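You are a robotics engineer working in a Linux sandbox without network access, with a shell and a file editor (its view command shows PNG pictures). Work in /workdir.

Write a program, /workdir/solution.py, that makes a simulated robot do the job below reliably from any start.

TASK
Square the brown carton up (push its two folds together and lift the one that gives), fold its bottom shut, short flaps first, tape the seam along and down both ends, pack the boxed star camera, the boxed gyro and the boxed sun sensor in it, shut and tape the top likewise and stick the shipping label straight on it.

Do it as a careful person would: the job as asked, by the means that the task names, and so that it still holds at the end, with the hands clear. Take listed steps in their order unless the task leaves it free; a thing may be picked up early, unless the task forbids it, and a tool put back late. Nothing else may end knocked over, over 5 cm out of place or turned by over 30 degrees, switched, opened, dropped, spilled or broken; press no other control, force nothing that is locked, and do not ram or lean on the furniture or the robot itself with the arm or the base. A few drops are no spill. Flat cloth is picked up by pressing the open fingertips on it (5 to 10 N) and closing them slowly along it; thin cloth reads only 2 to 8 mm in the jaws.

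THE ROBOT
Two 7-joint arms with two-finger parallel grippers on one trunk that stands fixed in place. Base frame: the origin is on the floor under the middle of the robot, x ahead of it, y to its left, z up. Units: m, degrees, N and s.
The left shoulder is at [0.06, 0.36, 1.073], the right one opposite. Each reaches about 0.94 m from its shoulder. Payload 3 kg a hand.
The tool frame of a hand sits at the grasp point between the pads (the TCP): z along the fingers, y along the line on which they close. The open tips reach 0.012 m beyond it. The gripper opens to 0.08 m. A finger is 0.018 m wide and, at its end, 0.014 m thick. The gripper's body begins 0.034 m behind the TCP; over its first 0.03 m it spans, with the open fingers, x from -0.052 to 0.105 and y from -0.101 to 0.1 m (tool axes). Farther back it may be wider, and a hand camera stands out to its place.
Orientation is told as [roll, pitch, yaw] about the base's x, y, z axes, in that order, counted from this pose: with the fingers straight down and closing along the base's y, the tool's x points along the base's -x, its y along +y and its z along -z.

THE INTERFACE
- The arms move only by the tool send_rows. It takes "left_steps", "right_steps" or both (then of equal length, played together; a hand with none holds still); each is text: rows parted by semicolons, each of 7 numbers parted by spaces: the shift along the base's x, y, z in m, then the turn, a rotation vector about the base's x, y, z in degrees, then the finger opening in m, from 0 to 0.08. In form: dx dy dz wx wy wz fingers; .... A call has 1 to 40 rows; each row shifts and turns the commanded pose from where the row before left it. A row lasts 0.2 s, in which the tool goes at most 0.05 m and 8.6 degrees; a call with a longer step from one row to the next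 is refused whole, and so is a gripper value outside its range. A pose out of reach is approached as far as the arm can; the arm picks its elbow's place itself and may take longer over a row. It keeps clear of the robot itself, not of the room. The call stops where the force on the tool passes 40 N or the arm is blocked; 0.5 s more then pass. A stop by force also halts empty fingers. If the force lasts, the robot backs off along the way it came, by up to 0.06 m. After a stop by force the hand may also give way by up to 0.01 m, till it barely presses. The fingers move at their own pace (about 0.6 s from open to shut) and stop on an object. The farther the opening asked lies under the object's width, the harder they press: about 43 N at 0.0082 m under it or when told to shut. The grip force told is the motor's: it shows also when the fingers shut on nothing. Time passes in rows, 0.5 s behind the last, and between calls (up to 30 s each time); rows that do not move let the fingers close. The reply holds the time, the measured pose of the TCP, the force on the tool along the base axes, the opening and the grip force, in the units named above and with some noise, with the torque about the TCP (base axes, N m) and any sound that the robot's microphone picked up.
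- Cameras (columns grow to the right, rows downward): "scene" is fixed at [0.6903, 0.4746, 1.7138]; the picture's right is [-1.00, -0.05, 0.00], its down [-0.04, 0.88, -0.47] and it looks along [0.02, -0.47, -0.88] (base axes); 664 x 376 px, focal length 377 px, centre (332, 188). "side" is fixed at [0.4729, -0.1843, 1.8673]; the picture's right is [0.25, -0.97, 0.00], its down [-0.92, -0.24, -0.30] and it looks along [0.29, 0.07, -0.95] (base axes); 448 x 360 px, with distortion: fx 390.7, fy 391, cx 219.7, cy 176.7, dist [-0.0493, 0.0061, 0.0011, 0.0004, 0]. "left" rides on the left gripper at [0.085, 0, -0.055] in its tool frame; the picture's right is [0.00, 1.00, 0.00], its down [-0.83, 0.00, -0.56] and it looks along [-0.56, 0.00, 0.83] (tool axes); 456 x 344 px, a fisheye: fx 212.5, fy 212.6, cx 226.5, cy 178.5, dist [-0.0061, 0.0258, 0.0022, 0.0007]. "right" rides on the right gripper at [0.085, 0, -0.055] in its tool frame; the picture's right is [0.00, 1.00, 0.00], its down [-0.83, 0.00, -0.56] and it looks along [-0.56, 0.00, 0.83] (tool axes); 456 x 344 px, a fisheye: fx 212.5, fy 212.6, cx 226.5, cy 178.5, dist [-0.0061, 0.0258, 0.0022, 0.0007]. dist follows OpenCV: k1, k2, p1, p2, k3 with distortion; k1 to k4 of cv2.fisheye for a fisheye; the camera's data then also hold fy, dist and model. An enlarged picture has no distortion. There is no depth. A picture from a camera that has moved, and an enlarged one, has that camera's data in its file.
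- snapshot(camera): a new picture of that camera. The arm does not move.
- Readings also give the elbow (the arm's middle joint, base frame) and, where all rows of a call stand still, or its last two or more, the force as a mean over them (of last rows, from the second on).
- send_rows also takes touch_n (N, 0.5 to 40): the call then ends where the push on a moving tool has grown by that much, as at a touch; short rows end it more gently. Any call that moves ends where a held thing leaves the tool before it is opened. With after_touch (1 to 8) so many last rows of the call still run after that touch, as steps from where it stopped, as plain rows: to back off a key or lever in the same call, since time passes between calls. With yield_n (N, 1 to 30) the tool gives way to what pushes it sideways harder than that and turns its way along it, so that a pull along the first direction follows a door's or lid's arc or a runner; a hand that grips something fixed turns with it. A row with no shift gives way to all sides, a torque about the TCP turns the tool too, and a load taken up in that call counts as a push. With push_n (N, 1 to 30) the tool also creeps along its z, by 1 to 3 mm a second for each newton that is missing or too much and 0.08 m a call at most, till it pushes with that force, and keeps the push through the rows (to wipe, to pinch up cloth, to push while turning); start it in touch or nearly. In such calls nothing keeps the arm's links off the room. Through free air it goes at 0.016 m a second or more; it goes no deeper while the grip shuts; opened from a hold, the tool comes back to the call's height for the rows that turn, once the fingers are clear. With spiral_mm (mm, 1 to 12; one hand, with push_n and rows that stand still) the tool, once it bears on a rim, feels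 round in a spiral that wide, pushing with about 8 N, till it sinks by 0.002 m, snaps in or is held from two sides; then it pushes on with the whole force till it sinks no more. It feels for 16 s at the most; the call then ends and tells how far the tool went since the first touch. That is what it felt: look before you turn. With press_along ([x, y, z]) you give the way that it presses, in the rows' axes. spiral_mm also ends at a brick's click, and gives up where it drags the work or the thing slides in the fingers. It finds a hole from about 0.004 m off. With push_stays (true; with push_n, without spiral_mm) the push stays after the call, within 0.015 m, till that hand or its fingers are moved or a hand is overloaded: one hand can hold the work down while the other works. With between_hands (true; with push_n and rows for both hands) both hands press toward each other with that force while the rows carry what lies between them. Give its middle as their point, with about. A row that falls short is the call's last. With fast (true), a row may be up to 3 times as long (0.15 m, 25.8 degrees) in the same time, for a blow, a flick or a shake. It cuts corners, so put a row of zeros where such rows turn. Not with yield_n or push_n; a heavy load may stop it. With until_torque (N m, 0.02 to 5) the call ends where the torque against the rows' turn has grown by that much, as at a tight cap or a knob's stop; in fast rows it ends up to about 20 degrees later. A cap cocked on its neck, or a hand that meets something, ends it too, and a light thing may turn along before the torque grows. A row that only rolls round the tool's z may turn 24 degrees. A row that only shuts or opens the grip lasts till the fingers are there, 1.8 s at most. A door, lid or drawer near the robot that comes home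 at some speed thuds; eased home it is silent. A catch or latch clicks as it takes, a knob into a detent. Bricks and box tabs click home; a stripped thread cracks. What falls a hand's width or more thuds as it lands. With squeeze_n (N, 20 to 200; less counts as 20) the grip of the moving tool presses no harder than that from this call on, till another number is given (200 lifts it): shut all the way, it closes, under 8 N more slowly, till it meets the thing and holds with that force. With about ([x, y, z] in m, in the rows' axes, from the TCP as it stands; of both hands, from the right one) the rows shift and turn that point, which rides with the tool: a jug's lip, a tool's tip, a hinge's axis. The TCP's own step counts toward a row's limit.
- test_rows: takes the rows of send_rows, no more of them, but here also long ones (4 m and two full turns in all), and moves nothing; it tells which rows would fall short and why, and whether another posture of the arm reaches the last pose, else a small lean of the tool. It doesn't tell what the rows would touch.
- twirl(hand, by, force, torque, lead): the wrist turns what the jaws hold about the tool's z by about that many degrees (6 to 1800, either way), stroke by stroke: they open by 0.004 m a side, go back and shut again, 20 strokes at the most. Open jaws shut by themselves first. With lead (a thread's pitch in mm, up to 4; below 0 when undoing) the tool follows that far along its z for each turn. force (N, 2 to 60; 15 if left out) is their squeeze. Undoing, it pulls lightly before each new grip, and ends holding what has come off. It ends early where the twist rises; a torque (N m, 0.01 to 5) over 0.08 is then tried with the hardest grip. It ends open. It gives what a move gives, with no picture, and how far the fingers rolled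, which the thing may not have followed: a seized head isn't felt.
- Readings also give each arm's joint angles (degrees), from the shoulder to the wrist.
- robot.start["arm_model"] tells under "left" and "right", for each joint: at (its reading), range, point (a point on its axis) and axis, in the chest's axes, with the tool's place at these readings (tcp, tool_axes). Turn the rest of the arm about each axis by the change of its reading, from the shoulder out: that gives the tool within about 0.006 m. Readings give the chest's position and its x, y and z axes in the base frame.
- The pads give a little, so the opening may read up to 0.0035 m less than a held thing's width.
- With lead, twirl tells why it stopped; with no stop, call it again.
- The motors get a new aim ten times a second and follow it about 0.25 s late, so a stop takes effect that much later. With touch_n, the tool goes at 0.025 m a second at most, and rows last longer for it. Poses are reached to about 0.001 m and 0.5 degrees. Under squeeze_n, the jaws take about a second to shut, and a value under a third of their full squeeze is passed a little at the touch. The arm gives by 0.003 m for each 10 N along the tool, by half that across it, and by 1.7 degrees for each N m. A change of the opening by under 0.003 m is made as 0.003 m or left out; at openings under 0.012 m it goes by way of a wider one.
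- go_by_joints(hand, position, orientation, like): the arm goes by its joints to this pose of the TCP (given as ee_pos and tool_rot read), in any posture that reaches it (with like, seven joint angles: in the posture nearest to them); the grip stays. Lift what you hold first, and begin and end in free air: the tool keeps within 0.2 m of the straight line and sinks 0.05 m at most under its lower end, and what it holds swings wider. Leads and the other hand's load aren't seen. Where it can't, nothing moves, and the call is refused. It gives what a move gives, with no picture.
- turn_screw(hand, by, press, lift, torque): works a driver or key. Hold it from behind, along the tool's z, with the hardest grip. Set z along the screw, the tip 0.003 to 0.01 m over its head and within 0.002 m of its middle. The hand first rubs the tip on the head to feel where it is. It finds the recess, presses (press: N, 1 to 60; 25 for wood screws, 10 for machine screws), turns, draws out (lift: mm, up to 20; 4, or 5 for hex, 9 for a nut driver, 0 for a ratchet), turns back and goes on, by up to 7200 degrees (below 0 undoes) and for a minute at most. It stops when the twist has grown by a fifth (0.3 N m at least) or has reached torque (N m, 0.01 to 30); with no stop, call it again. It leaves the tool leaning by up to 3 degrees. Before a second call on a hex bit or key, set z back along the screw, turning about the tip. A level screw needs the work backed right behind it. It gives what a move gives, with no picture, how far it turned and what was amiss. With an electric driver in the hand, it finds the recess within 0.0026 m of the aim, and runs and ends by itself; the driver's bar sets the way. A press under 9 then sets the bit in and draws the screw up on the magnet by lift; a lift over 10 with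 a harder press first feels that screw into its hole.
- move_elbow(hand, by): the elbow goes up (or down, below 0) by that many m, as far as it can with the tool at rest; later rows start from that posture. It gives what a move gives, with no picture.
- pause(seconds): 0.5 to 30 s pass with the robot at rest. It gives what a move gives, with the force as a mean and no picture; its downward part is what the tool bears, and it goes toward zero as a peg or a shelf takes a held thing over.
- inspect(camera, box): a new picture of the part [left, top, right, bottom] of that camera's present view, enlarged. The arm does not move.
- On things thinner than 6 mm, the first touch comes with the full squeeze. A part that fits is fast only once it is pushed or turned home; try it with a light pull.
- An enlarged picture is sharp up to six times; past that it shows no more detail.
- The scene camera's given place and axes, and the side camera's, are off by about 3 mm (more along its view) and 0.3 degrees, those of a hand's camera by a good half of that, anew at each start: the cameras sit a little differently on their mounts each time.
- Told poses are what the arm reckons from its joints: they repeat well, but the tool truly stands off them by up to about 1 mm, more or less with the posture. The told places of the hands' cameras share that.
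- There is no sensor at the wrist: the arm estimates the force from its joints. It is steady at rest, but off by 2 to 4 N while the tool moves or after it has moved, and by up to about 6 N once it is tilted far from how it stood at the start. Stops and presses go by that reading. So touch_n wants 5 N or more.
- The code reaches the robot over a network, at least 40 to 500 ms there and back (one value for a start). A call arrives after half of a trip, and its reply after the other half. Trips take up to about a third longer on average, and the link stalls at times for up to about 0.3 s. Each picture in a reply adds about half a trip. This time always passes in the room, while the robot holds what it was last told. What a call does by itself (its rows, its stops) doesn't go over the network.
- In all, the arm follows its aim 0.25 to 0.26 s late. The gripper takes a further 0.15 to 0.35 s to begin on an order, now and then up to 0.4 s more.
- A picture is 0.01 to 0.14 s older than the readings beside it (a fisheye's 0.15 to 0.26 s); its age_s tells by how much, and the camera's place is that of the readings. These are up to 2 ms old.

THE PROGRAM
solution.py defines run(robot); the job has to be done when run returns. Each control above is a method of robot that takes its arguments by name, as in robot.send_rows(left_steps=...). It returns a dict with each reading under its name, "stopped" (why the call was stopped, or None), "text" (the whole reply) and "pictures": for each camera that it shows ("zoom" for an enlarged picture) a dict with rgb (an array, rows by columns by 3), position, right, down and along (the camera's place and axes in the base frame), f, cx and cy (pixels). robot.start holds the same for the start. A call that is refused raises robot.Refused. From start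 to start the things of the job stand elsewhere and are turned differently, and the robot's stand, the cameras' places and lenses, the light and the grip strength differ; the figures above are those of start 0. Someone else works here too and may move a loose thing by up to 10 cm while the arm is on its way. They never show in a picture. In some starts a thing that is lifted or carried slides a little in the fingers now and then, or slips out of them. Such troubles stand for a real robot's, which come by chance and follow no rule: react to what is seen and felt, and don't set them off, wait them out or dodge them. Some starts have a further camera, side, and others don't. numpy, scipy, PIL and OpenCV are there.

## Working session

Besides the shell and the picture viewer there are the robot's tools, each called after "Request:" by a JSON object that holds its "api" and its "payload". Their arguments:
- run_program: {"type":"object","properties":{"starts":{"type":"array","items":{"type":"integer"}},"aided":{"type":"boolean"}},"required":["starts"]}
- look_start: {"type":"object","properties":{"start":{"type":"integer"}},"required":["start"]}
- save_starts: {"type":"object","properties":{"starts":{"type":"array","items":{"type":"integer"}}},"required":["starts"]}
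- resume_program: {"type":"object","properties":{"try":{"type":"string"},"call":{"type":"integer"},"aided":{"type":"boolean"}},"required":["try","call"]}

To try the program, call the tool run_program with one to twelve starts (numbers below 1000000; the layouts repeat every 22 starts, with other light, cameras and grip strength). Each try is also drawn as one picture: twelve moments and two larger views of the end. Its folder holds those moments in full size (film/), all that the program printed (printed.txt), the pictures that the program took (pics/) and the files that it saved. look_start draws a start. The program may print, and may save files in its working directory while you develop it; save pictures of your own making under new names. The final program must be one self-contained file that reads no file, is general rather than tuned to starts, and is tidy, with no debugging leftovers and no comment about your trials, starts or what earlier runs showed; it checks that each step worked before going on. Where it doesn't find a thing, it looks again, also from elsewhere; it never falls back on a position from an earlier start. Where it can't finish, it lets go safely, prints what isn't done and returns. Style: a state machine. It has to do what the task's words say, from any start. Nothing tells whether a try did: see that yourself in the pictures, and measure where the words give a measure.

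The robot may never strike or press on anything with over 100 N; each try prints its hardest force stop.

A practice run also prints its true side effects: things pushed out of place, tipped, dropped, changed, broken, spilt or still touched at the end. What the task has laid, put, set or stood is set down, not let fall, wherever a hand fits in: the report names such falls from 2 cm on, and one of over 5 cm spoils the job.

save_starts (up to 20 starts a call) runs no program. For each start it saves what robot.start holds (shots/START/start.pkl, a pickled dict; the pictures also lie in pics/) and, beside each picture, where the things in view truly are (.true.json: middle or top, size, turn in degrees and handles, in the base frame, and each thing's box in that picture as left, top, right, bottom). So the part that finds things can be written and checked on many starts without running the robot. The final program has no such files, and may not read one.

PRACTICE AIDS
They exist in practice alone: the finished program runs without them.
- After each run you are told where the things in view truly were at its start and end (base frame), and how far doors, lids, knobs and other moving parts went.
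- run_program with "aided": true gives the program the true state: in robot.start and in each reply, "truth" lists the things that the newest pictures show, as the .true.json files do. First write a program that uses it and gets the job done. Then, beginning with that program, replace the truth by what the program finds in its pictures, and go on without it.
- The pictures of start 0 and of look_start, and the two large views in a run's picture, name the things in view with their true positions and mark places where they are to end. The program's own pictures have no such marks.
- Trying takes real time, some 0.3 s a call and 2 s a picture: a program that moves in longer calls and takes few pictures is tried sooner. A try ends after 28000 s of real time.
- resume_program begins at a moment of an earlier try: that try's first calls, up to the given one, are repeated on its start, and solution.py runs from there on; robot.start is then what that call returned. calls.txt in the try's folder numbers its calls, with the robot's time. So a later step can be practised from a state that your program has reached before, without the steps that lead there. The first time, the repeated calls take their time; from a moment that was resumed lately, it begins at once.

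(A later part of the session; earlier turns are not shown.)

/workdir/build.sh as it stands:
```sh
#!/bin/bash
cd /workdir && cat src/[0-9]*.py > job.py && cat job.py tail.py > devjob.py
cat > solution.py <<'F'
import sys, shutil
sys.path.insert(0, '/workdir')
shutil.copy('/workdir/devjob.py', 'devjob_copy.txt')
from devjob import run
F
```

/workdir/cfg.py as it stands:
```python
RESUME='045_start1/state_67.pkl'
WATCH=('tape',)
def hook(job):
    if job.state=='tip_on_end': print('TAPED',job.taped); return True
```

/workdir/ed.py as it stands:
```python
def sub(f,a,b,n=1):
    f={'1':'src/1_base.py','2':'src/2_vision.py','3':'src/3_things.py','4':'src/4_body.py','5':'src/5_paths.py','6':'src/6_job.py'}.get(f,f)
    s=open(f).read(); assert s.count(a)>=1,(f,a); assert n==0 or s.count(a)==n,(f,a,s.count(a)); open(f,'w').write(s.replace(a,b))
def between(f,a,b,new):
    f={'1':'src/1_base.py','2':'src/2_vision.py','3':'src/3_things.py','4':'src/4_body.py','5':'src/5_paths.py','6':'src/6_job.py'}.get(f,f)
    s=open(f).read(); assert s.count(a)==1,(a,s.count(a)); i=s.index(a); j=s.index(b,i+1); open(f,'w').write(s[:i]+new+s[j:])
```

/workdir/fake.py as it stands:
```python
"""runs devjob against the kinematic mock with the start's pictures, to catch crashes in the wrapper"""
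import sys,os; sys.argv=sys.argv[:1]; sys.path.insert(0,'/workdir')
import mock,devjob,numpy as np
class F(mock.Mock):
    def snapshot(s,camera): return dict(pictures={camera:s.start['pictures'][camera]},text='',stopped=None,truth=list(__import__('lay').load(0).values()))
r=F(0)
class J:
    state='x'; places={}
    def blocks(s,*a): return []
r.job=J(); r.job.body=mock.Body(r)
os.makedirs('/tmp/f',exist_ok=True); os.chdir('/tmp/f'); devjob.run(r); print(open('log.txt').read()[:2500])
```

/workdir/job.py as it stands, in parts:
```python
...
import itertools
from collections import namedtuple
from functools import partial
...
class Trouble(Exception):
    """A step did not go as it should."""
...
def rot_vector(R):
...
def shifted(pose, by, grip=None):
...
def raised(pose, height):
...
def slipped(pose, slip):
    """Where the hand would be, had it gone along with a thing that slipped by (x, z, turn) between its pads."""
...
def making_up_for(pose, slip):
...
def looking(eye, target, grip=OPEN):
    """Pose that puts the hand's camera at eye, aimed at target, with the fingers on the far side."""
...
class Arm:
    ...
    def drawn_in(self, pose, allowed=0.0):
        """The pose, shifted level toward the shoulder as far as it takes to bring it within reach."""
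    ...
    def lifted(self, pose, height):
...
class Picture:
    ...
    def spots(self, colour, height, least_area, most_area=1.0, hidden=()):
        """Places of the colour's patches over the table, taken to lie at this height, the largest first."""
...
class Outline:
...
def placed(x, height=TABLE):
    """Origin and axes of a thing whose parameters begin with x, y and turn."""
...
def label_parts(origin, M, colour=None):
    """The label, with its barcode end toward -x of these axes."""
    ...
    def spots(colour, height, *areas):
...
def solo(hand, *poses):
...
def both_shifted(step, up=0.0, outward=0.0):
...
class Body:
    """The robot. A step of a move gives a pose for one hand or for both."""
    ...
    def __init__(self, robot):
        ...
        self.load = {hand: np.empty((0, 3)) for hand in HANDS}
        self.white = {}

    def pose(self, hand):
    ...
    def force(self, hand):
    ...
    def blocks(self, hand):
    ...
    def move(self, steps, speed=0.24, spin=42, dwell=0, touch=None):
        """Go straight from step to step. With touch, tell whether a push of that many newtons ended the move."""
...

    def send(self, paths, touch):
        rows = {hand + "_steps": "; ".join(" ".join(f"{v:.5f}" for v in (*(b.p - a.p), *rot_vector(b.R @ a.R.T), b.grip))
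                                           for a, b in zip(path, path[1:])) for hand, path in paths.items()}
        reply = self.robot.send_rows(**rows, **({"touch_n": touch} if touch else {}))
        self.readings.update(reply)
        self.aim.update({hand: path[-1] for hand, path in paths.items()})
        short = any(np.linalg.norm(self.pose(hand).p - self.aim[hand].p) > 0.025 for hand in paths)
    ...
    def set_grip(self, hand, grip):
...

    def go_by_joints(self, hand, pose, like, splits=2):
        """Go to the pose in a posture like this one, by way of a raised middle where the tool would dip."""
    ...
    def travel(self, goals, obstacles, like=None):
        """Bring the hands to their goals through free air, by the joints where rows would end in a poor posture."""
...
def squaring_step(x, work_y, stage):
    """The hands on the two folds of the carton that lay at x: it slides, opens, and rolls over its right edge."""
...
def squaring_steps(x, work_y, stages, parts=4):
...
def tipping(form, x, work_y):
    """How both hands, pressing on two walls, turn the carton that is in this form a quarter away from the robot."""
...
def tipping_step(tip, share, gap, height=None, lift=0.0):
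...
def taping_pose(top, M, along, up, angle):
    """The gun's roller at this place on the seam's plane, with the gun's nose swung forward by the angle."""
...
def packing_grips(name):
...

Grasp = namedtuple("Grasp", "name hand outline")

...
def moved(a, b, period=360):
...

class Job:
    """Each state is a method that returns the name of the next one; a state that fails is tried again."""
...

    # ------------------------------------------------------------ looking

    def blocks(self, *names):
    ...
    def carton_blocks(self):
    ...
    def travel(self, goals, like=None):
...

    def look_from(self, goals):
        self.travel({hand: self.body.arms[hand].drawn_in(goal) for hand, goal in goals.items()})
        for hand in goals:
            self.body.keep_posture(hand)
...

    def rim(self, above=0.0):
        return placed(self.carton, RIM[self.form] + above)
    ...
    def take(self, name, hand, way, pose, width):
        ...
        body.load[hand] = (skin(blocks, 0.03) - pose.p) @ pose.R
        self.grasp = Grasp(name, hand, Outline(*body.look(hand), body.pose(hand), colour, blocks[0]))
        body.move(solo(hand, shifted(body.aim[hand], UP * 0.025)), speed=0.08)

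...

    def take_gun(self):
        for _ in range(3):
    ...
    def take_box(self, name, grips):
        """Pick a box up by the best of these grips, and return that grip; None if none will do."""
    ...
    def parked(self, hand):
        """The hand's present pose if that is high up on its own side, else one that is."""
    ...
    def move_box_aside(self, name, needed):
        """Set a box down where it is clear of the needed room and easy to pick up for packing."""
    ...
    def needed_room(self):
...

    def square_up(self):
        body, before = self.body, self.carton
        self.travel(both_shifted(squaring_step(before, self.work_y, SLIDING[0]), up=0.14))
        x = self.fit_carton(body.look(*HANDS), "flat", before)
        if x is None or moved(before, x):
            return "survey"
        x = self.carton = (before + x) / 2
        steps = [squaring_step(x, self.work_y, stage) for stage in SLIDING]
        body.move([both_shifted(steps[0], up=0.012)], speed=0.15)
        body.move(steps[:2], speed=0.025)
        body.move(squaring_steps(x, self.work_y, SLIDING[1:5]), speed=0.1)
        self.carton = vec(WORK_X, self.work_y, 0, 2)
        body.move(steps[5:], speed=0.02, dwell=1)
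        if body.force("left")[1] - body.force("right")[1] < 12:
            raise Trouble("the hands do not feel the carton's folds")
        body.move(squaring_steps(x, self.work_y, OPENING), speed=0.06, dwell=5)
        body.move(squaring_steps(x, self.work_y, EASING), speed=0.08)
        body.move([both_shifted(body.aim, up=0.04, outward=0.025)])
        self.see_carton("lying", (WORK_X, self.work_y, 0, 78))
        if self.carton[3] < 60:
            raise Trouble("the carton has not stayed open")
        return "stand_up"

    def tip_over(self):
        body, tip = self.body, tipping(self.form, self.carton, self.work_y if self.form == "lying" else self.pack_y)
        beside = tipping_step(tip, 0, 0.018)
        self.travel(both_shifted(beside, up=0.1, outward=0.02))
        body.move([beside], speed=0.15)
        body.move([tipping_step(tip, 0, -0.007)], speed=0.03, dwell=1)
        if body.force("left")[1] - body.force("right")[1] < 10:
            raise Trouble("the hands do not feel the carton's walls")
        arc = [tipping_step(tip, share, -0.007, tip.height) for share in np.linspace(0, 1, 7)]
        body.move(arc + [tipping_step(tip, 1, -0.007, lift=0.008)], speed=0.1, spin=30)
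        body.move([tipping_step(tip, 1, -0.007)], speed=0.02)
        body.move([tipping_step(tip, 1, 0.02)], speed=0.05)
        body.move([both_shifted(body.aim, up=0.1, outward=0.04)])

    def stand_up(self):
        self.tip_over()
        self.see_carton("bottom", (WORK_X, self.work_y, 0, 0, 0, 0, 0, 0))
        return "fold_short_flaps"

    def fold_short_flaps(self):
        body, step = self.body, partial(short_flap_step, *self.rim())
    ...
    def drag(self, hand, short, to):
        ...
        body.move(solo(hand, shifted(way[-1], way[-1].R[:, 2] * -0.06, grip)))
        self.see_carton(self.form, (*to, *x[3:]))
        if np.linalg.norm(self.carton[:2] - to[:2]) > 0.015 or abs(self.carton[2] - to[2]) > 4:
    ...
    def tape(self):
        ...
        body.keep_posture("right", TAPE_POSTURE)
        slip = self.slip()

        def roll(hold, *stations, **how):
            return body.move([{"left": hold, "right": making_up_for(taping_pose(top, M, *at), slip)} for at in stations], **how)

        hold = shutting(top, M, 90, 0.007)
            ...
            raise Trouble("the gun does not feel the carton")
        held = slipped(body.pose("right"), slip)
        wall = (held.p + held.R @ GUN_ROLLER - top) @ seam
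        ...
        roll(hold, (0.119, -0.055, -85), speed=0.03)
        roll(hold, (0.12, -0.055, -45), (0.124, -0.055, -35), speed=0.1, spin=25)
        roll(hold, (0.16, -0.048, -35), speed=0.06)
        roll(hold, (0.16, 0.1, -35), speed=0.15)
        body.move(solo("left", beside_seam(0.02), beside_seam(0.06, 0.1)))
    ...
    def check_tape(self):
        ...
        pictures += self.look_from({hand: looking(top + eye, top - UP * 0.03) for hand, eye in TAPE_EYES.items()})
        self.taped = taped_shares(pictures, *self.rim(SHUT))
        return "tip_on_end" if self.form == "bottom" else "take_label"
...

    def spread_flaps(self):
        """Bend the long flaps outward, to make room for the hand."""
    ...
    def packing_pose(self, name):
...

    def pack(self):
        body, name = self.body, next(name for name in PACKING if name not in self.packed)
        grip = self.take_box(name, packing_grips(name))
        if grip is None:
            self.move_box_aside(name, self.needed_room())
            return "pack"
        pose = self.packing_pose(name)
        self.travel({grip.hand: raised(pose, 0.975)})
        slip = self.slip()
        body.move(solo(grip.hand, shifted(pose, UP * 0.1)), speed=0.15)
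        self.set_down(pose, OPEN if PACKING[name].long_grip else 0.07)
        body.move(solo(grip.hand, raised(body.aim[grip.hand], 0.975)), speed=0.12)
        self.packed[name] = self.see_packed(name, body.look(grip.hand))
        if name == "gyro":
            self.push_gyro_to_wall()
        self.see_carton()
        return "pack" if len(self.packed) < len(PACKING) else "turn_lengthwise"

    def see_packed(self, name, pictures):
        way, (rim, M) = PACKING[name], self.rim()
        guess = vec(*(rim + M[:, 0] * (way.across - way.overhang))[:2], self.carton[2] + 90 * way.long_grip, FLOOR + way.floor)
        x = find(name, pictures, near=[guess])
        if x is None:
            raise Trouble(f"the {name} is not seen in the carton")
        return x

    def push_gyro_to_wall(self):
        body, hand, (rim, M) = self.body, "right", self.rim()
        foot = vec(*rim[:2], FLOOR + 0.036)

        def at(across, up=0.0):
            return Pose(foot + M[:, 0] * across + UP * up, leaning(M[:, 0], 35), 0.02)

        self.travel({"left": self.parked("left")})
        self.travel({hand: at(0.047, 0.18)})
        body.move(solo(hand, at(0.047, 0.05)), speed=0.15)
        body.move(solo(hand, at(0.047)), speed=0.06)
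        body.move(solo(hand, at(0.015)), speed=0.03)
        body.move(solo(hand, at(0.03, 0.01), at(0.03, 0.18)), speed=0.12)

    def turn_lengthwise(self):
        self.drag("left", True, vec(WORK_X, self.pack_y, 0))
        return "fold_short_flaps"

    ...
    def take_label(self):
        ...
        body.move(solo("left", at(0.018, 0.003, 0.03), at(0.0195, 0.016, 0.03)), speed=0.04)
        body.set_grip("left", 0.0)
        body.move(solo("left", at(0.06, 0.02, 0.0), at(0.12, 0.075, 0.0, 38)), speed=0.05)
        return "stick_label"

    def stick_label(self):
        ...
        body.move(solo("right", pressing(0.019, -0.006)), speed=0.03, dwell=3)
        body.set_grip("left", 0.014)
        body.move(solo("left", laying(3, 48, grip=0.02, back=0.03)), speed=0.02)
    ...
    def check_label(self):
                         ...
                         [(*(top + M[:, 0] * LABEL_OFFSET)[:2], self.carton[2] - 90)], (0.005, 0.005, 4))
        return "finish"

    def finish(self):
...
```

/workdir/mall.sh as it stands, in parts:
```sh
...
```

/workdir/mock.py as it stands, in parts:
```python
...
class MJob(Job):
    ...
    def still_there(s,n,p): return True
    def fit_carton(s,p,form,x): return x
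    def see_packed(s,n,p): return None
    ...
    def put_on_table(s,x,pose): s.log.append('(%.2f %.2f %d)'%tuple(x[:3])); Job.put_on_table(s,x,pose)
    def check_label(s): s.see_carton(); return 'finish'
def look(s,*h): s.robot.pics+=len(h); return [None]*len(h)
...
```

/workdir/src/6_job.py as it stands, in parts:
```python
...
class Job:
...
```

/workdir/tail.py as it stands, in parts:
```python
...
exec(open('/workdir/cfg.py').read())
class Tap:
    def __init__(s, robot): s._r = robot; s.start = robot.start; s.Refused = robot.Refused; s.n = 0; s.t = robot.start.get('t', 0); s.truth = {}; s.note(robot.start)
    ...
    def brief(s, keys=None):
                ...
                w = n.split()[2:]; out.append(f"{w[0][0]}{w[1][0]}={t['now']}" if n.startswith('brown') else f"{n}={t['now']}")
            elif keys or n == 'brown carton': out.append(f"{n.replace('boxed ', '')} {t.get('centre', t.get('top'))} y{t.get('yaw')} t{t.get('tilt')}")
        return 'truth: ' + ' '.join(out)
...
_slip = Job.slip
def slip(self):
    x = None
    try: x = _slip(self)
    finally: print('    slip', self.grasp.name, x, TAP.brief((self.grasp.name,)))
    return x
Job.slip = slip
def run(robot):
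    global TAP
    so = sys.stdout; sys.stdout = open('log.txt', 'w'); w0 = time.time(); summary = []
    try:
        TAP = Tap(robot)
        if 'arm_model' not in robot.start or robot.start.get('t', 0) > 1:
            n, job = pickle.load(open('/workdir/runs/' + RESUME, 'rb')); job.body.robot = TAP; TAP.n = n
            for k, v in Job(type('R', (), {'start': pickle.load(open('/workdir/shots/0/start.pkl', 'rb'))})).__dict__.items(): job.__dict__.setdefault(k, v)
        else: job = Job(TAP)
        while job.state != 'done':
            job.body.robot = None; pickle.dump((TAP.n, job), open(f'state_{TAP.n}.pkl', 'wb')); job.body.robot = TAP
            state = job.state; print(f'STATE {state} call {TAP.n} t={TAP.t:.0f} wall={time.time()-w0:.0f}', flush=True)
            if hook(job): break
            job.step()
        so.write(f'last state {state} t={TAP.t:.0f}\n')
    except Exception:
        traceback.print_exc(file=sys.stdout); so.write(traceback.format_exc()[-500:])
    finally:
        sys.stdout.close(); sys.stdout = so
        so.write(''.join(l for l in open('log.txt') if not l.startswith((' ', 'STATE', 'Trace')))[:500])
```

View /workdir/v/a.png

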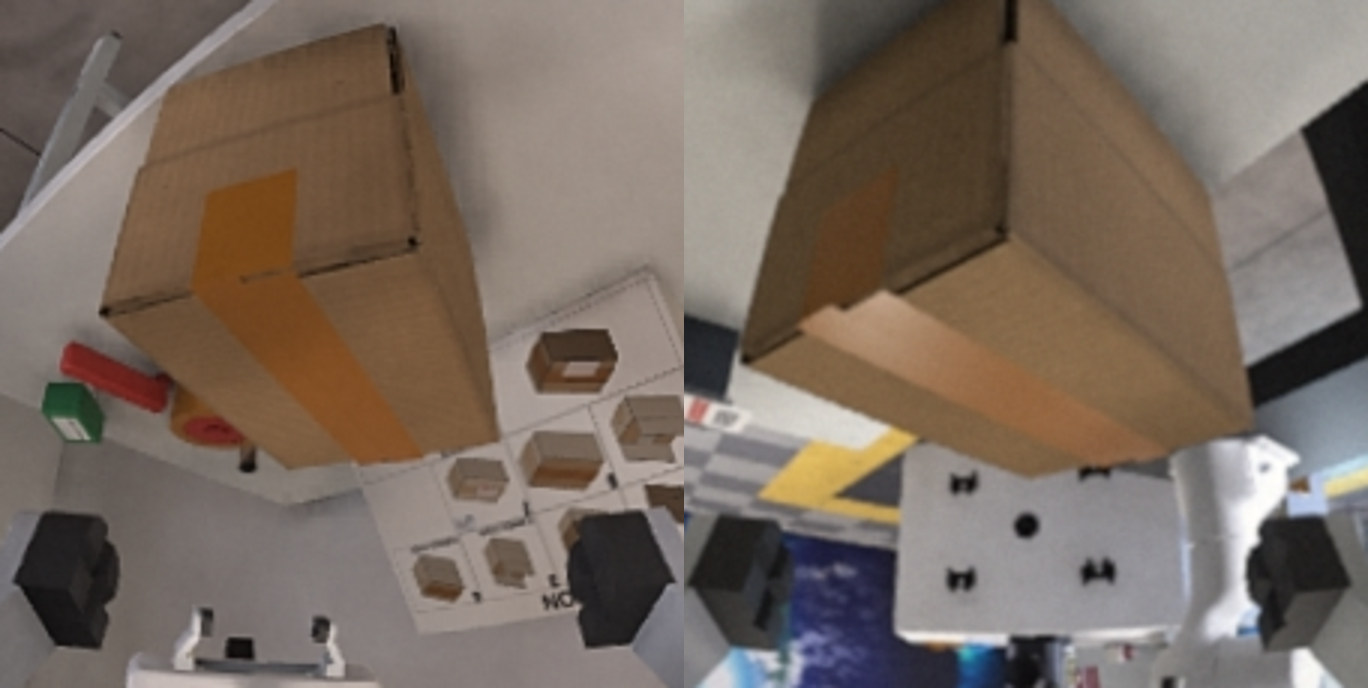

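```bash
cd /workdir && cp -r src src_bak1 && python3 - <<'E'
from ed import *
sub('1','from collections import namedtuple','from collections import Counter, namedtuple')
# ---- body
sub('4','''        self.white = {}
''','''        self.white, self.heard = {}, ""
''')
sub('4','''    def send(self, paths, touch):
        rows = {hand + "_steps": "; ".join(" ".join(f"{v:.5f}" for v in (*(b.p - a.p), *rot_vector(b.R @ a.R.T), b.grip))
                                           for a, b in zip(path, path[1:])) for hand, path in paths.items()}
        reply = self.robot.send_rows(**rows, **({"touch_n": touch} if touch else {}))
        self.readings.update(reply)
''','''    def holds(self, hand):
        return len(self.load[hand]) > 0

    def send(self, paths, touch):
        def row(hand, a, b):
            return " ".join(f"{v:.5f}" for v in (*(b.p - a.p), *rot_vector(b.R @ a.R.T), 0 if self.holds(hand) else b.grip))

        rows = {hand + "_steps": "; ".join(map(partial(row, hand), path, path[1:])) for hand, path in paths.items()}
        reply = self.robot.send_rows(**rows, **({"touch_n": touch} if touch else {}))
        self.readings.update(reply)
        self.heard = " ".join(line for line in reply["text"].splitlines() if line.startswith("heard"))
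''')
sub('4','''    def go_by_joints(self''','''    def let_go(self, hand, opening):
        self.load[hand] = np.empty((0, 3))
        self.set_grip(hand, opening)

    def back_off(self):
        """Free the hands from whatever they touch and raise them. A hand that holds something goes straight up."""
        for hand in HANDS:
            if not self.holds(hand):
                self.set_grip(hand, min(self.pose(hand).grip + 0.015, OPEN))
        self.move([{hand: shifted(aim, UP * 0.025 - aim.R[:, 2] * (0 if self.holds(hand) else 0.02))
                    for hand, aim in self.aim.items()}], speed=0.05)
        self.move([{hand: self.arms[hand].lifted(aim, self.SAFE_HEIGHT) for hand, aim in self.aim.items()}], speed=0.12)

    def go_by_joints(self''')
# ---- job
sub('6','"name hand outline"','"name hand outline place pose"')
between('6','class Job:','    # ------------------------------------------------------------ looking','''def is_small(slip, shift, turn):
    return np.hypot(*slip[:2]) < shift and abs(slip[2]) < turn


class Job:
    """Each state is a method that returns the name of the next one. After a trouble, recover leads back to the work."""

    ATTEMPTS = 8
    RESUMED_AT = {"square_up": "check_squared", "tip_over": "check_tipped", "put_gun_back": "check_tape"}

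    def __init__(self, robot):
        self.body = Body(robot)
        self.state, self.interrupted, self.visits = "survey", None, Counter()
        self.to_do = ["squaring", "bottom", *PACKING, "top", "label"]
        self.places, self.gun_taken_from = {}, []
        self.form, self.carton = "flat", None
        self.work_y = self.tape_y = self.pack_y = self.grasp = self.swing = None

    def run(self):
        while self.state != "done":
            self.step()

    def step(self):
        stage = self.state, self.form, len(self.to_do)
        self.visits[stage] += 1
        state = self.state if self.visits[stage] <= self.ATTEMPTS else "finish"
        try:
            self.state = getattr(self, state)()
        except (Trouble, self.body.robot.Refused) as trouble:
            print(f"{state}: {trouble}")
            if state != "recover":
                self.interrupted = state
            self.state = "recover"

''')
between('6','    def fit_carton(','    def rim(','''    def fit_carton(self, pictures, form, x, wide=False):
        guesses = [x]
        if wide:
            changes = [(*shift, 0) for shift in itertools.product((-0.06, 0, 0.06), repeat=2)]
            guesses = [x + np.r_[change, np.zeros(len(x) - 3)] for change in changes + [(0, 0, a) for a in (-60, -30, 30, 60)]]
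        return find(form, pictures, self.blocks("tape gun", "label feeder"), self.blocks("leaflet"), guesses)

    def see_carton(self, *options):
        """Look at the carton and note how it stands: as it was last seen, or as one of these (form, parameters)."""
        options = [(form, np.array(x, float)) for form, x in options] or [(self.form, self.carton)]
        foot = placed(options[0][1])[0]
        for eyes in WATCH_EYES:
            goals = {hand: looking(foot + eye, foot + UP * 0.1) for hand, eye in eyes.items()}
            pictures = self.look_from(goals, MODELS[options[0][0]].blocks(options[0][1]))
            for wide, (form, x) in itertools.product((False, True), options):
                found = self.fit_carton(pictures, form, x, wide)
                if found is not None:
                    self.form, self.carton = form, found
                    return pictures
        raise Trouble("the carton does not stand as it should")

''')
sub('6','''    def look_from(self, goals):
        self.travel({hand: self.body.arms[hand].drawn_in(goal) for hand, goal in goals.items()})
''','''    def look_from(self, goals, carton=None):
        obstacles = self.blocks(*self.places) + (carton or self.carton_blocks())
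        self.body.travel({hand: self.body.arms[hand].drawn_in(goal) for hand, goal in goals.items()}, obstacles)
''')
sub('6','''x = self.fit_carton(body.look(*HANDS), "flat", before)''','''x = self.fit_carton(body.look(*HANDS), self.form, before)''')
sub('6','colour, blocks[0]))\n','colour, blocks[0]), x, pose)\n')
between('6','    def slip(self):','    def take_gun(','''    def slip(self):
        """How the thing in the hand has slid and turned between the pads since it was gripped; None if far."""
        slip = self.grasp.outline.slip(*self.body.look(self.grasp.hand), self.body.pose(self.grasp.hand))
        return np.zeros(3) if slip is not None and is_small(slip, 0.004 if self.grasp.name == "tape gun" else 0.0015, 2.5) else slip

    def firm_slip(self, shift, turn):
        """The slip, which has to be within these bounds; else the thing must be gripped anew."""
        slip = self.slip()
        if slip is None or not is_small(slip, shift, turn):
            raise Trouble(f"the {self.grasp.name} has slid in the fingers")
        return slip

    def set_down(self, pose, opening, above=0.014):
        """Lower the thing in the hand until it stands, which should be at this pose of the hand, and let go."""
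        body, hand = self.body, self.grasp.hand
        body.move(solo(hand, shifted(pose, UP * above)), speed=0.1)
        body.move(solo(hand, shifted(pose, UP * -0.008)), touch=6)
        if body.pose(hand).p[2] > pose.p[2] + above - 0.005:
            raise Trouble(f"the {self.grasp.name} has met something")
        body.let_go(hand, opening)
        self.grasp = None

    def put_on_table(self, x, pose):
        name, hand = self.grasp[:2]
        self.travel({hand: shifted(pose, UP * 0.04)})
        slip = self.slip()
        if slip is None:
            self.set_down(pose, pose.grip, 0.04)
        else:
            self.set_down(making_up_for(pose, slip), pose.grip, 0.025 if slip.any() else 0.014)
        self.places[name] = x
        self.body.move(solo(hand, shifted(self.body.aim[hand], UP * 0.09)), speed=0.15)

''')
between('6','    def square_up(self):','    def fold_short_flaps(','''    def square_up(self):
        body, before = self.body, self.carton

        def from_now(stages):
            return [stage._replace(opening=max(stage.opening, before[3])) for stage in stages]

        sliding, opening = from_now(SLIDING), from_now(OPENING)
        self.travel(both_shifted(squaring_step(before, self.work_y, sliding[0]), up=0.14))
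        x = self.fit_carton(body.look(*HANDS), self.form, before)
        if x is None or moved(before, x):
            return "survey" if self.form == "flat" else "check_squared"
        x = self.carton = (before + x) / 2
        steps = [squaring_step(x, self.work_y, stage) for stage in sliding]
        body.move([both_shifted(steps[0], up=0.012)], speed=0.15)
        body.move(steps[:2], speed=0.025)
        body.move(squaring_steps(x, self.work_y, sliding[1:5]), speed=0.1)
        body.move(steps[5:], speed=0.02, dwell=1)
        if self.form == "flat" and body.force("left")[1] - body.force("right")[1] < 12:
            raise Trouble("the hands do not feel the carton's folds")
        body.move(squaring_steps(x, self.work_y, opening), speed=0.06, dwell=5)
        body.move(squaring_steps(x, self.work_y, EASING), speed=0.08)
        body.move([both_shifted(body.aim, up=0.04, outward=0.025)])
        return "check_squared"

    def check_squared(self):
        self.see_carton(("lying", (WORK_X, self.work_y, 0, 78)), ("lying", (WORK_X, self.work_y, 0, 25)),
                        ("lying", self.carton))
        if self.carton[3] < 8:
            self.form, self.carton[3] = "flat", 2
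            return "survey"
        if self.carton[3] < 60:
            return "square_up"
        self.tick_off("squaring")
        return "tip_over"

    def tip_over(self):
        body, tip = self.body, tipping(self.form, self.carton, self.work_y if self.form == "lying" else self.pack_y)
        beside = tipping_step(tip, 0, 0.018)
        self.travel(both_shifted(beside, up=0.1, outward=0.02))
        body.move([beside], speed=0.15)
        body.move([tipping_step(tip, 0, -0.007)], speed=0.03, dwell=1)
        if body.force("left")[1] - body.force("right")[1] < 10:
            raise Trouble("the hands do not feel the carton's walls")
        arc = [tipping_step(tip, share, -0.007, tip.height) for share in np.linspace(0, 1, 7)]
        body.move(arc + [tipping_step(tip, 1, -0.007, lift=0.008)], speed=0.1, spin=30)
        body.move([tipping_step(tip, 1, -0.007)], speed=0.02)
        body.move([tipping_step(tip, 1, 0.02)], speed=0.05)
        body.move([both_shifted(body.aim, up=0.1, outward=0.04)])
        return "check_tipped"

    def check_tipped(self):
        before = self.form
        self.see_carton({"lying": ("bottom", (WORK_X, self.work_y, 0, 0, 0, 0, 0, 0)),
                         "bottom": ("on end", (WORK_X + 0.01, self.pack_y, 0)),
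                         "on end": ("top", (WORK_X + 0.01, self.pack_y, 90, 0, 0, 0, 0, 0))}[before], (before, self.carton))
        if self.form in (before, "on end"):
            return "tip_over"
        return "fold_short_flaps" if self.form == "bottom" else "spread_flaps"

''')
sub('6','self.see_carton(self.form, (*to, *x[3:]))','self.see_carton((self.form, (*to, *x[3:])))')
sub('6','''        slip = self.slip()

        def roll(hold, *stations, **how):
            return body.move([{"left": hold, "right": making_up_for(taping_pose(top, M, *at), slip)} for at in stations], **how)
''','''        self.firm_slip(0.004, 2.5)

        def roll(hold, *stations, **how):
            touched = body.move([{"left": hold, "right": taping_pose(top, M, *at)} for at in stations], **how)
            if body.pose("right").grip > 0.027:
                raise Trouble("the tape gun has caught on the carton")
            return touched
''')
sub('6','held = slipped(body.pose("right"), slip)','held = body.pose("right")')
sub('6','''        roll(hold, (0.12, -0.055, -45), (0.124, -0.055, -35), speed=0.1, spin=25)
        roll(hold, (0.16, -0.048, -35), speed=0.06)
''','''        roll(hold, (0.12, -0.055, -45), speed=0.1, spin=25)
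        for along, angle in ((0.123, -35), (0.123, -31), (0.123, -27)):
            roll(hold, (along, -0.055, angle), speed=0.05, dwell=1)
            if "snap" in body.heard:
                break
        roll(hold, (0.16, -0.048, -35), speed=0.06)
''')
between('6','''        self.taped = taped_shares''','''    def spread_flaps''','''        far_end, seam, near_end = taped_shares(pictures, *self.rim(SHUT))
        if seam < 0.75 or min(far_end, near_end) < 0.5:
            return "tape"
        self.tick_off(self.form)
        return "tip_over" if self.form == "bottom" else "take_label"

''')
between('6','''    def pack(self):''','''    def push_gyro_to_wall''','''    def pack(self):
        body, name = self.body, self.to_do[0]
        grip = self.take_box(name, packing_grips(name))
        if grip is None:
            self.move_box_aside(name, self.needed_room())
            return "pack"
        pose = self.packing_pose(name)
        self.travel({grip.hand: raised(pose, 0.975)})
        pose = making_up_for(pose, self.firm_slip(0.006, 7))
        body.move(solo(grip.hand, shifted(pose, UP * 0.1)), speed=0.15)
        self.set_down(pose, OPEN if PACKING[name].long_grip else 0.07)
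        body.move(solo(grip.hand, raised(body.aim[grip.hand], 0.975)), speed=0.12)
        self.see_packed(name, body.look(grip.hand))
        return self.after_packing(name)

    def after_packing(self, name):
        self.tick_off(name)
        if name == "gyro":
            return "push_gyro_to_wall"
        self.see_carton()
        return "pack" if self.to_do[0] in BOXES else "turn_lengthwise"

    def see_packed(self, name, pictures):
        way, (rim, M) = PACKING[name], self.rim()
        guess = vec(*(rim + M[:, 0] * (way.across - way.overhang))[:2], self.carton[2] + 90 * way.long_grip, FLOOR + way.floor)
        x = find(name, pictures, near=[guess])
        if x is None:
            raise Trouble(f"the {name} is not seen in the carton")
        return x

    def is_in_carton(self, name):
        rim, M = self.rim()
        picture, = self.look_from({"left": looking(rim + vec(-0.05, 0.02, 0.28), rim), "right": self.parked("right")})[:1]
        return any(np.all(np.abs((np.r_[spot, 0] - rim) @ M)[:2] < (HALF_WIDTH, HALF_LENGTH))
                   for spot in picture.spots(BOXES[name].colour, 0.05, 6e-4))

''')
sub('6','''at(0.03, 0.18)), speed=0.12)
''','''at(0.03, 0.18)), speed=0.12)
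        self.see_packed("gyro", body.look(hand))
        self.see_carton()
        return "pack"
''')
sub('6','''        body.set_grip("left", 0.0)
        body.move(solo("left", at(0.06''','''        body.set_grip("left", 0.0)
        body.load["left"] = (label_parts(label, M)[0][1] - body.aim["left"].p) @ body.aim["left"].R
        body.move(solo("left", at(0.06''')
sub('6','body.set_grip("left", 0.014)','body.let_go("left", 0.014)')
between('6','''        return "finish"
''','''def run(robot):''','''        self.tick_off("label")
        return "finish"

    # ------------------------------------------------------------ states: after a trouble, and at the end

    def tick_off(self, step):
        self.to_do = [other for other in self.to_do if other != step]

    def free_hands(self):
        """Draw the hands back, and set a box or the gun down where it was taken from, unless it is lost."""
        body, grasp = self.body, self.grasp
        if grasp and body.pose(grasp.hand).grip < 0.012:
            body.let_go(grasp.hand, 0.0)
            self.grasp = None
        body.back_off()
        if self.grasp:
            self.travel({OTHER[grasp.hand]: self.parked(OTHER[grasp.hand])})
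            self.put_on_table(grasp.place, grasp.pose)

    def recover(self):
        """Free the hands, see where things are now, and take the work up again."""
        self.free_hands()
        following = self.RESUMED_AT.get(self.interrupted, self.interrupted)
        if self.form == "flat" and following != "check_squared":
            return "survey"
        if not following.startswith("check"):
            self.see_carton()
        if following == "pack" and self.to_do[0] not in self.places and self.to_do[0] in BOXES and self.is_in_carton(self.to_do[0]):
            following = self.after_packing(self.to_do[0])
        self.search("tape gun", *(name for name in BOXES if name in self.to_do))
        return following

    def finish(self):
        for _ in range(3):
            try:
                self.free_hands()
                self.travel({hand: self.parked(hand) for hand in HANDS})
                break
            except (Trouble, self.body.robot.Refused) as trouble:
                print(f"finish: {trouble}")
        if self.to_do:
            print("Not done:", ", ".join(self.to_do))
        return "done"


''')
sub('mock.py',"def fit_carton(s,p,form,x): return x","def fit_carton(s,p,form,x,wide=False): return x")
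sub('mock.py',"def check_label(s): s.see_carton(); return 'finish'","def check_label(s): s.see_carton(); s.tick_off('label'); return 'finish'")
sub('tail.py',"def run(robot):\n    global TAP","""_shares = taped_shares
def taped_shares(*a):
    s = _shares(*a); print('    shares', np.round(s, 2)); return s
def run(robot):
    global TAP""")
E
bash mall.sh 2>&1 | grep -v "joints?" | cut -c1-150 | head -30
```

```text
0 last finish y 0.02 -0.03 0.02 t 683 cpu 8 gyro:l0 (0.58 0.38 0) sun :l0 (0.70 0.48 270) tape:r0 (0.77 -0.38 0) tape:r0 (0.77 -0.38 0) gyro:l28 sun :
1 last finish y 0.02 0.0 0.02 t 648 cpu 6 tape:r0 (0.71 -0.36 0) tape:r0 (0.71 -0.36 0) gyro:l28 sun :l28 star:r12 tape:r0 (0.70 -0.21 4) {'pack': 6, 
2 last finish y 0.02 -0.04 0.02 t 659 cpu 7 star:r-10 (0.66 -0.45 45) tape:r0 (0.80 -0.32 0) tape:r0 (0.80 -0.32 0) gyro:l28 sun :l28 star:r12 tape:r0
3 last finish y 0.02 0.0 0.02 t 673 cpu 7 star:r0 (0.66 -0.45 225) tape:r0 (0.80 -0.32 0) tape:r0 (0.80 -0.32 0) gyro:l28 sun :l28 star:r12 tape:r0 (0
4 last finish y 0.02 -0.03 0.02 t 661 cpu 6 gyro:l0R (0.58 0.55 135) tape:r0 (0.71 -0.36 0) tape:r0 (0.71 -0.36 0) gyro:l28 sun :l28 star:r12 tape:r0 
5 last finish y 0.02 -0.05 0.02 t 695 cpu 7 gyro:l0R (0.58 0.48 135) sun :l10 (0.74 0.55 225) tape:r0 (0.80 -0.38 0) tape:r0 (0.80 -0.38 0) gyro:l28 s
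6 last finish y 0.02 -0.02 0.02 t 693 cpu 6 sun :l40 (0.62 0.48 45) tape:r0 (0.80 -0.46 0) tape:r0 (0.80 -0.46 0) gyro:l28 sun :l28 star:r12 tape:r0 (
7 last finish y 0.02 -0.03 0.02 t 669 cpu 7 gyro:l-10L (0.70 0.45 225) tape:r0 (0.80 -0.32 0) tape:r0 (0.80 -0.32 0) gyro:l28 sun :l28 star:r12 tape:r
8 last finish y 0.02 -0.03 0.02 t 668 cpu 7 sun :l0 (0.74 0.55 0) tape:r0 (0.80 -0.32 0) tape:r0 (0.80 -0.32 0) gyro:l28 sun :l28 star:r12 tape:r0 (0.
9 last finish y 0.02 0.03 0.02 t 721 cpu 8 gyro:l0 (0.66 0.41 180) sun :l-20 (0.66 0.55 180) tape:r0 (0.80 -0.48 0) star:r0 (0.58 -0.41 0) tape:r0 (0.
10 last finish y 0.02 0.01 0.02 t 663 cpu 7 star:r0 (0.78 -0.55 45) tape:r0 (0.80 -0.32 0) tape:r0 (0.80 -0.32 0) gyro:l28 sun :l28 star:r12 tape:r0 (
11 last finish y 0.02 -0.02 0.02 t 692 cpu 8 gyro:l0R (0.66 0.41 0) sun :l40 (0.66 0.55 270) tape:r0 (0.80 -0.32 0) tape:r0 (0.80 -0.32 0) gyro:l28 su
12 last finish y 0.02 -0.03 0.02 t 676 cpu 7 gyro:l0 (0.74 0.38 0) tape:r0 (0.80 -0.32 0) tape:r0 (0.80 -0.32 0) gyro:l28 sun :l28 star:r12 tape:r0 (0
13 last finish y 0.02 -0.03 0.02 t 683 cpu 8 gyro:l0R (0.70 0.45 0) sun :l0 (0.58 0.55 225) tape:r0 (0.80 -0.32 0) tape:r0 (0.80 -0.32 0) gyro:l28 sun
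14 last finish y -0.05 -0.03 -0.05 t 697 cpu 7 gyro:l-10 (0.58 0.31 180) sun :r-20 (0.62 -0.52 180) tape:r0 (0.80 -0.40 0) tape:r0 (0.80 -0.40 0) gyro
15 last finish y 0.02 -0.03 0.02 t 664 cpu 7 gyro:l0 (0.58 0.38 135) sun :l20 (0.66 0.48 225) tape:r0 (0.84 -0.34 -12) gyro:l28 sun :l28 star:r12 tape
16 last finish y 0.02 -0.01 0.02 t 683 cpu 7 gyro:l0 (0.70 0.48 0) star:r0 (0.78 -0.55 225) tape:r0 (0.80 -0.32 0) tape:r0 (0.80 -0.32 0) gyro:l28 sun
17 last finish y 0.02 -0.03 0.02 t 700 cpu 7 gyro:r40L (0.58 -0.45 45) sun :l0 (0.78 0.34 270) tape:r0 (0.87 -0.46 -10) gyro:r28 sun :l28 star:r12 tap
18 last finish y 0.02 -0.03 0.02 t 649 cpu 6 tape:r0 (0.80 -0.32 0) tape:r0 (0.80 -0.32 0) gyro:l28 sun :l28 star:r12 tape:r0 (0.74 -0.27 4) {'pack': 
19 last finish y 0.02 -0.03 0.02 t 707 cpu 8 gyro:l0 (0.70 0.41 0) sun :l0R (0.78 0.55 90) star:r-30 (0.78 -0.58 0) tape:r0 (0.74 -0.40 0) tape:r0 (0.
20 last finish y 0.02 0.01 0.02 t 691 cpu 7 gyro:l40 (0.58 0.58 135) tape:r0 (0.80 -0.32 0) tape:r0 (0.80 -0.32 0) gyro:l28 sun :l28 star:r12 tape:r0 
21 last finish y 0.02 -0.02 0.02 t 684 cpu 7 sun :l40 (0.58 0.48 225) tape:r0 (0.80 -0.32 0) tape:r0 (0.80 -0.32 0) gyro:l28 sun :l28 star:r12 tape:r0
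```

```bash
cd /workdir && cat > cfg.py <<'E'
RESUME=None
WATCH=('square_up','tip_over','fold_','spread','drag','tape','label','pack','push_gyro','set_down','take')
def hook(job): return False
E
python3 - <<'E'
from ed import *
sub('tail.py',"elif keys or n == 'brown carton':","elif keys or n == 'brown carton' or any(k in n for k in SHOW):")
sub('tail.py',"class Tap:","SHOW = []\nclass Tap:")
sub('tail.py',"            if hook(job): break","            SHOW[:] = ['shipping'] if 'label' in state else job.to_do[:1] if state == 'pack' else ['gyro'] if 'gyro' in state else []\n            if hook(job): break")
sub('tail.py',"        so.write(f'last state","        if hasattr(job, 'label'): print('LABEL', job.label, TAP.brief(('shipping', 'inside')))\n        so.write(f'last state")
E
./build.sh; python3 fake.py 2>&1 | tail -5
```

```text
 truth: brown carton [0.746, 0.009, 0.742] y-93.0 t0 bb=0.0 fb=0.0 lb=0.0 lw=2.0 bt=0.0
make_room: the fingers missed the gyro
STATE recover call 9 t=12 wall=3
 [10 13s] free_hands:1789 send | L [0.6124 0.3205 0.774 ] F[ 0 15 0] g0.015 q[ 3 32 1 125 -2 24 -1]
 [11 15s] free_hands:1789 send | R [ 0
```

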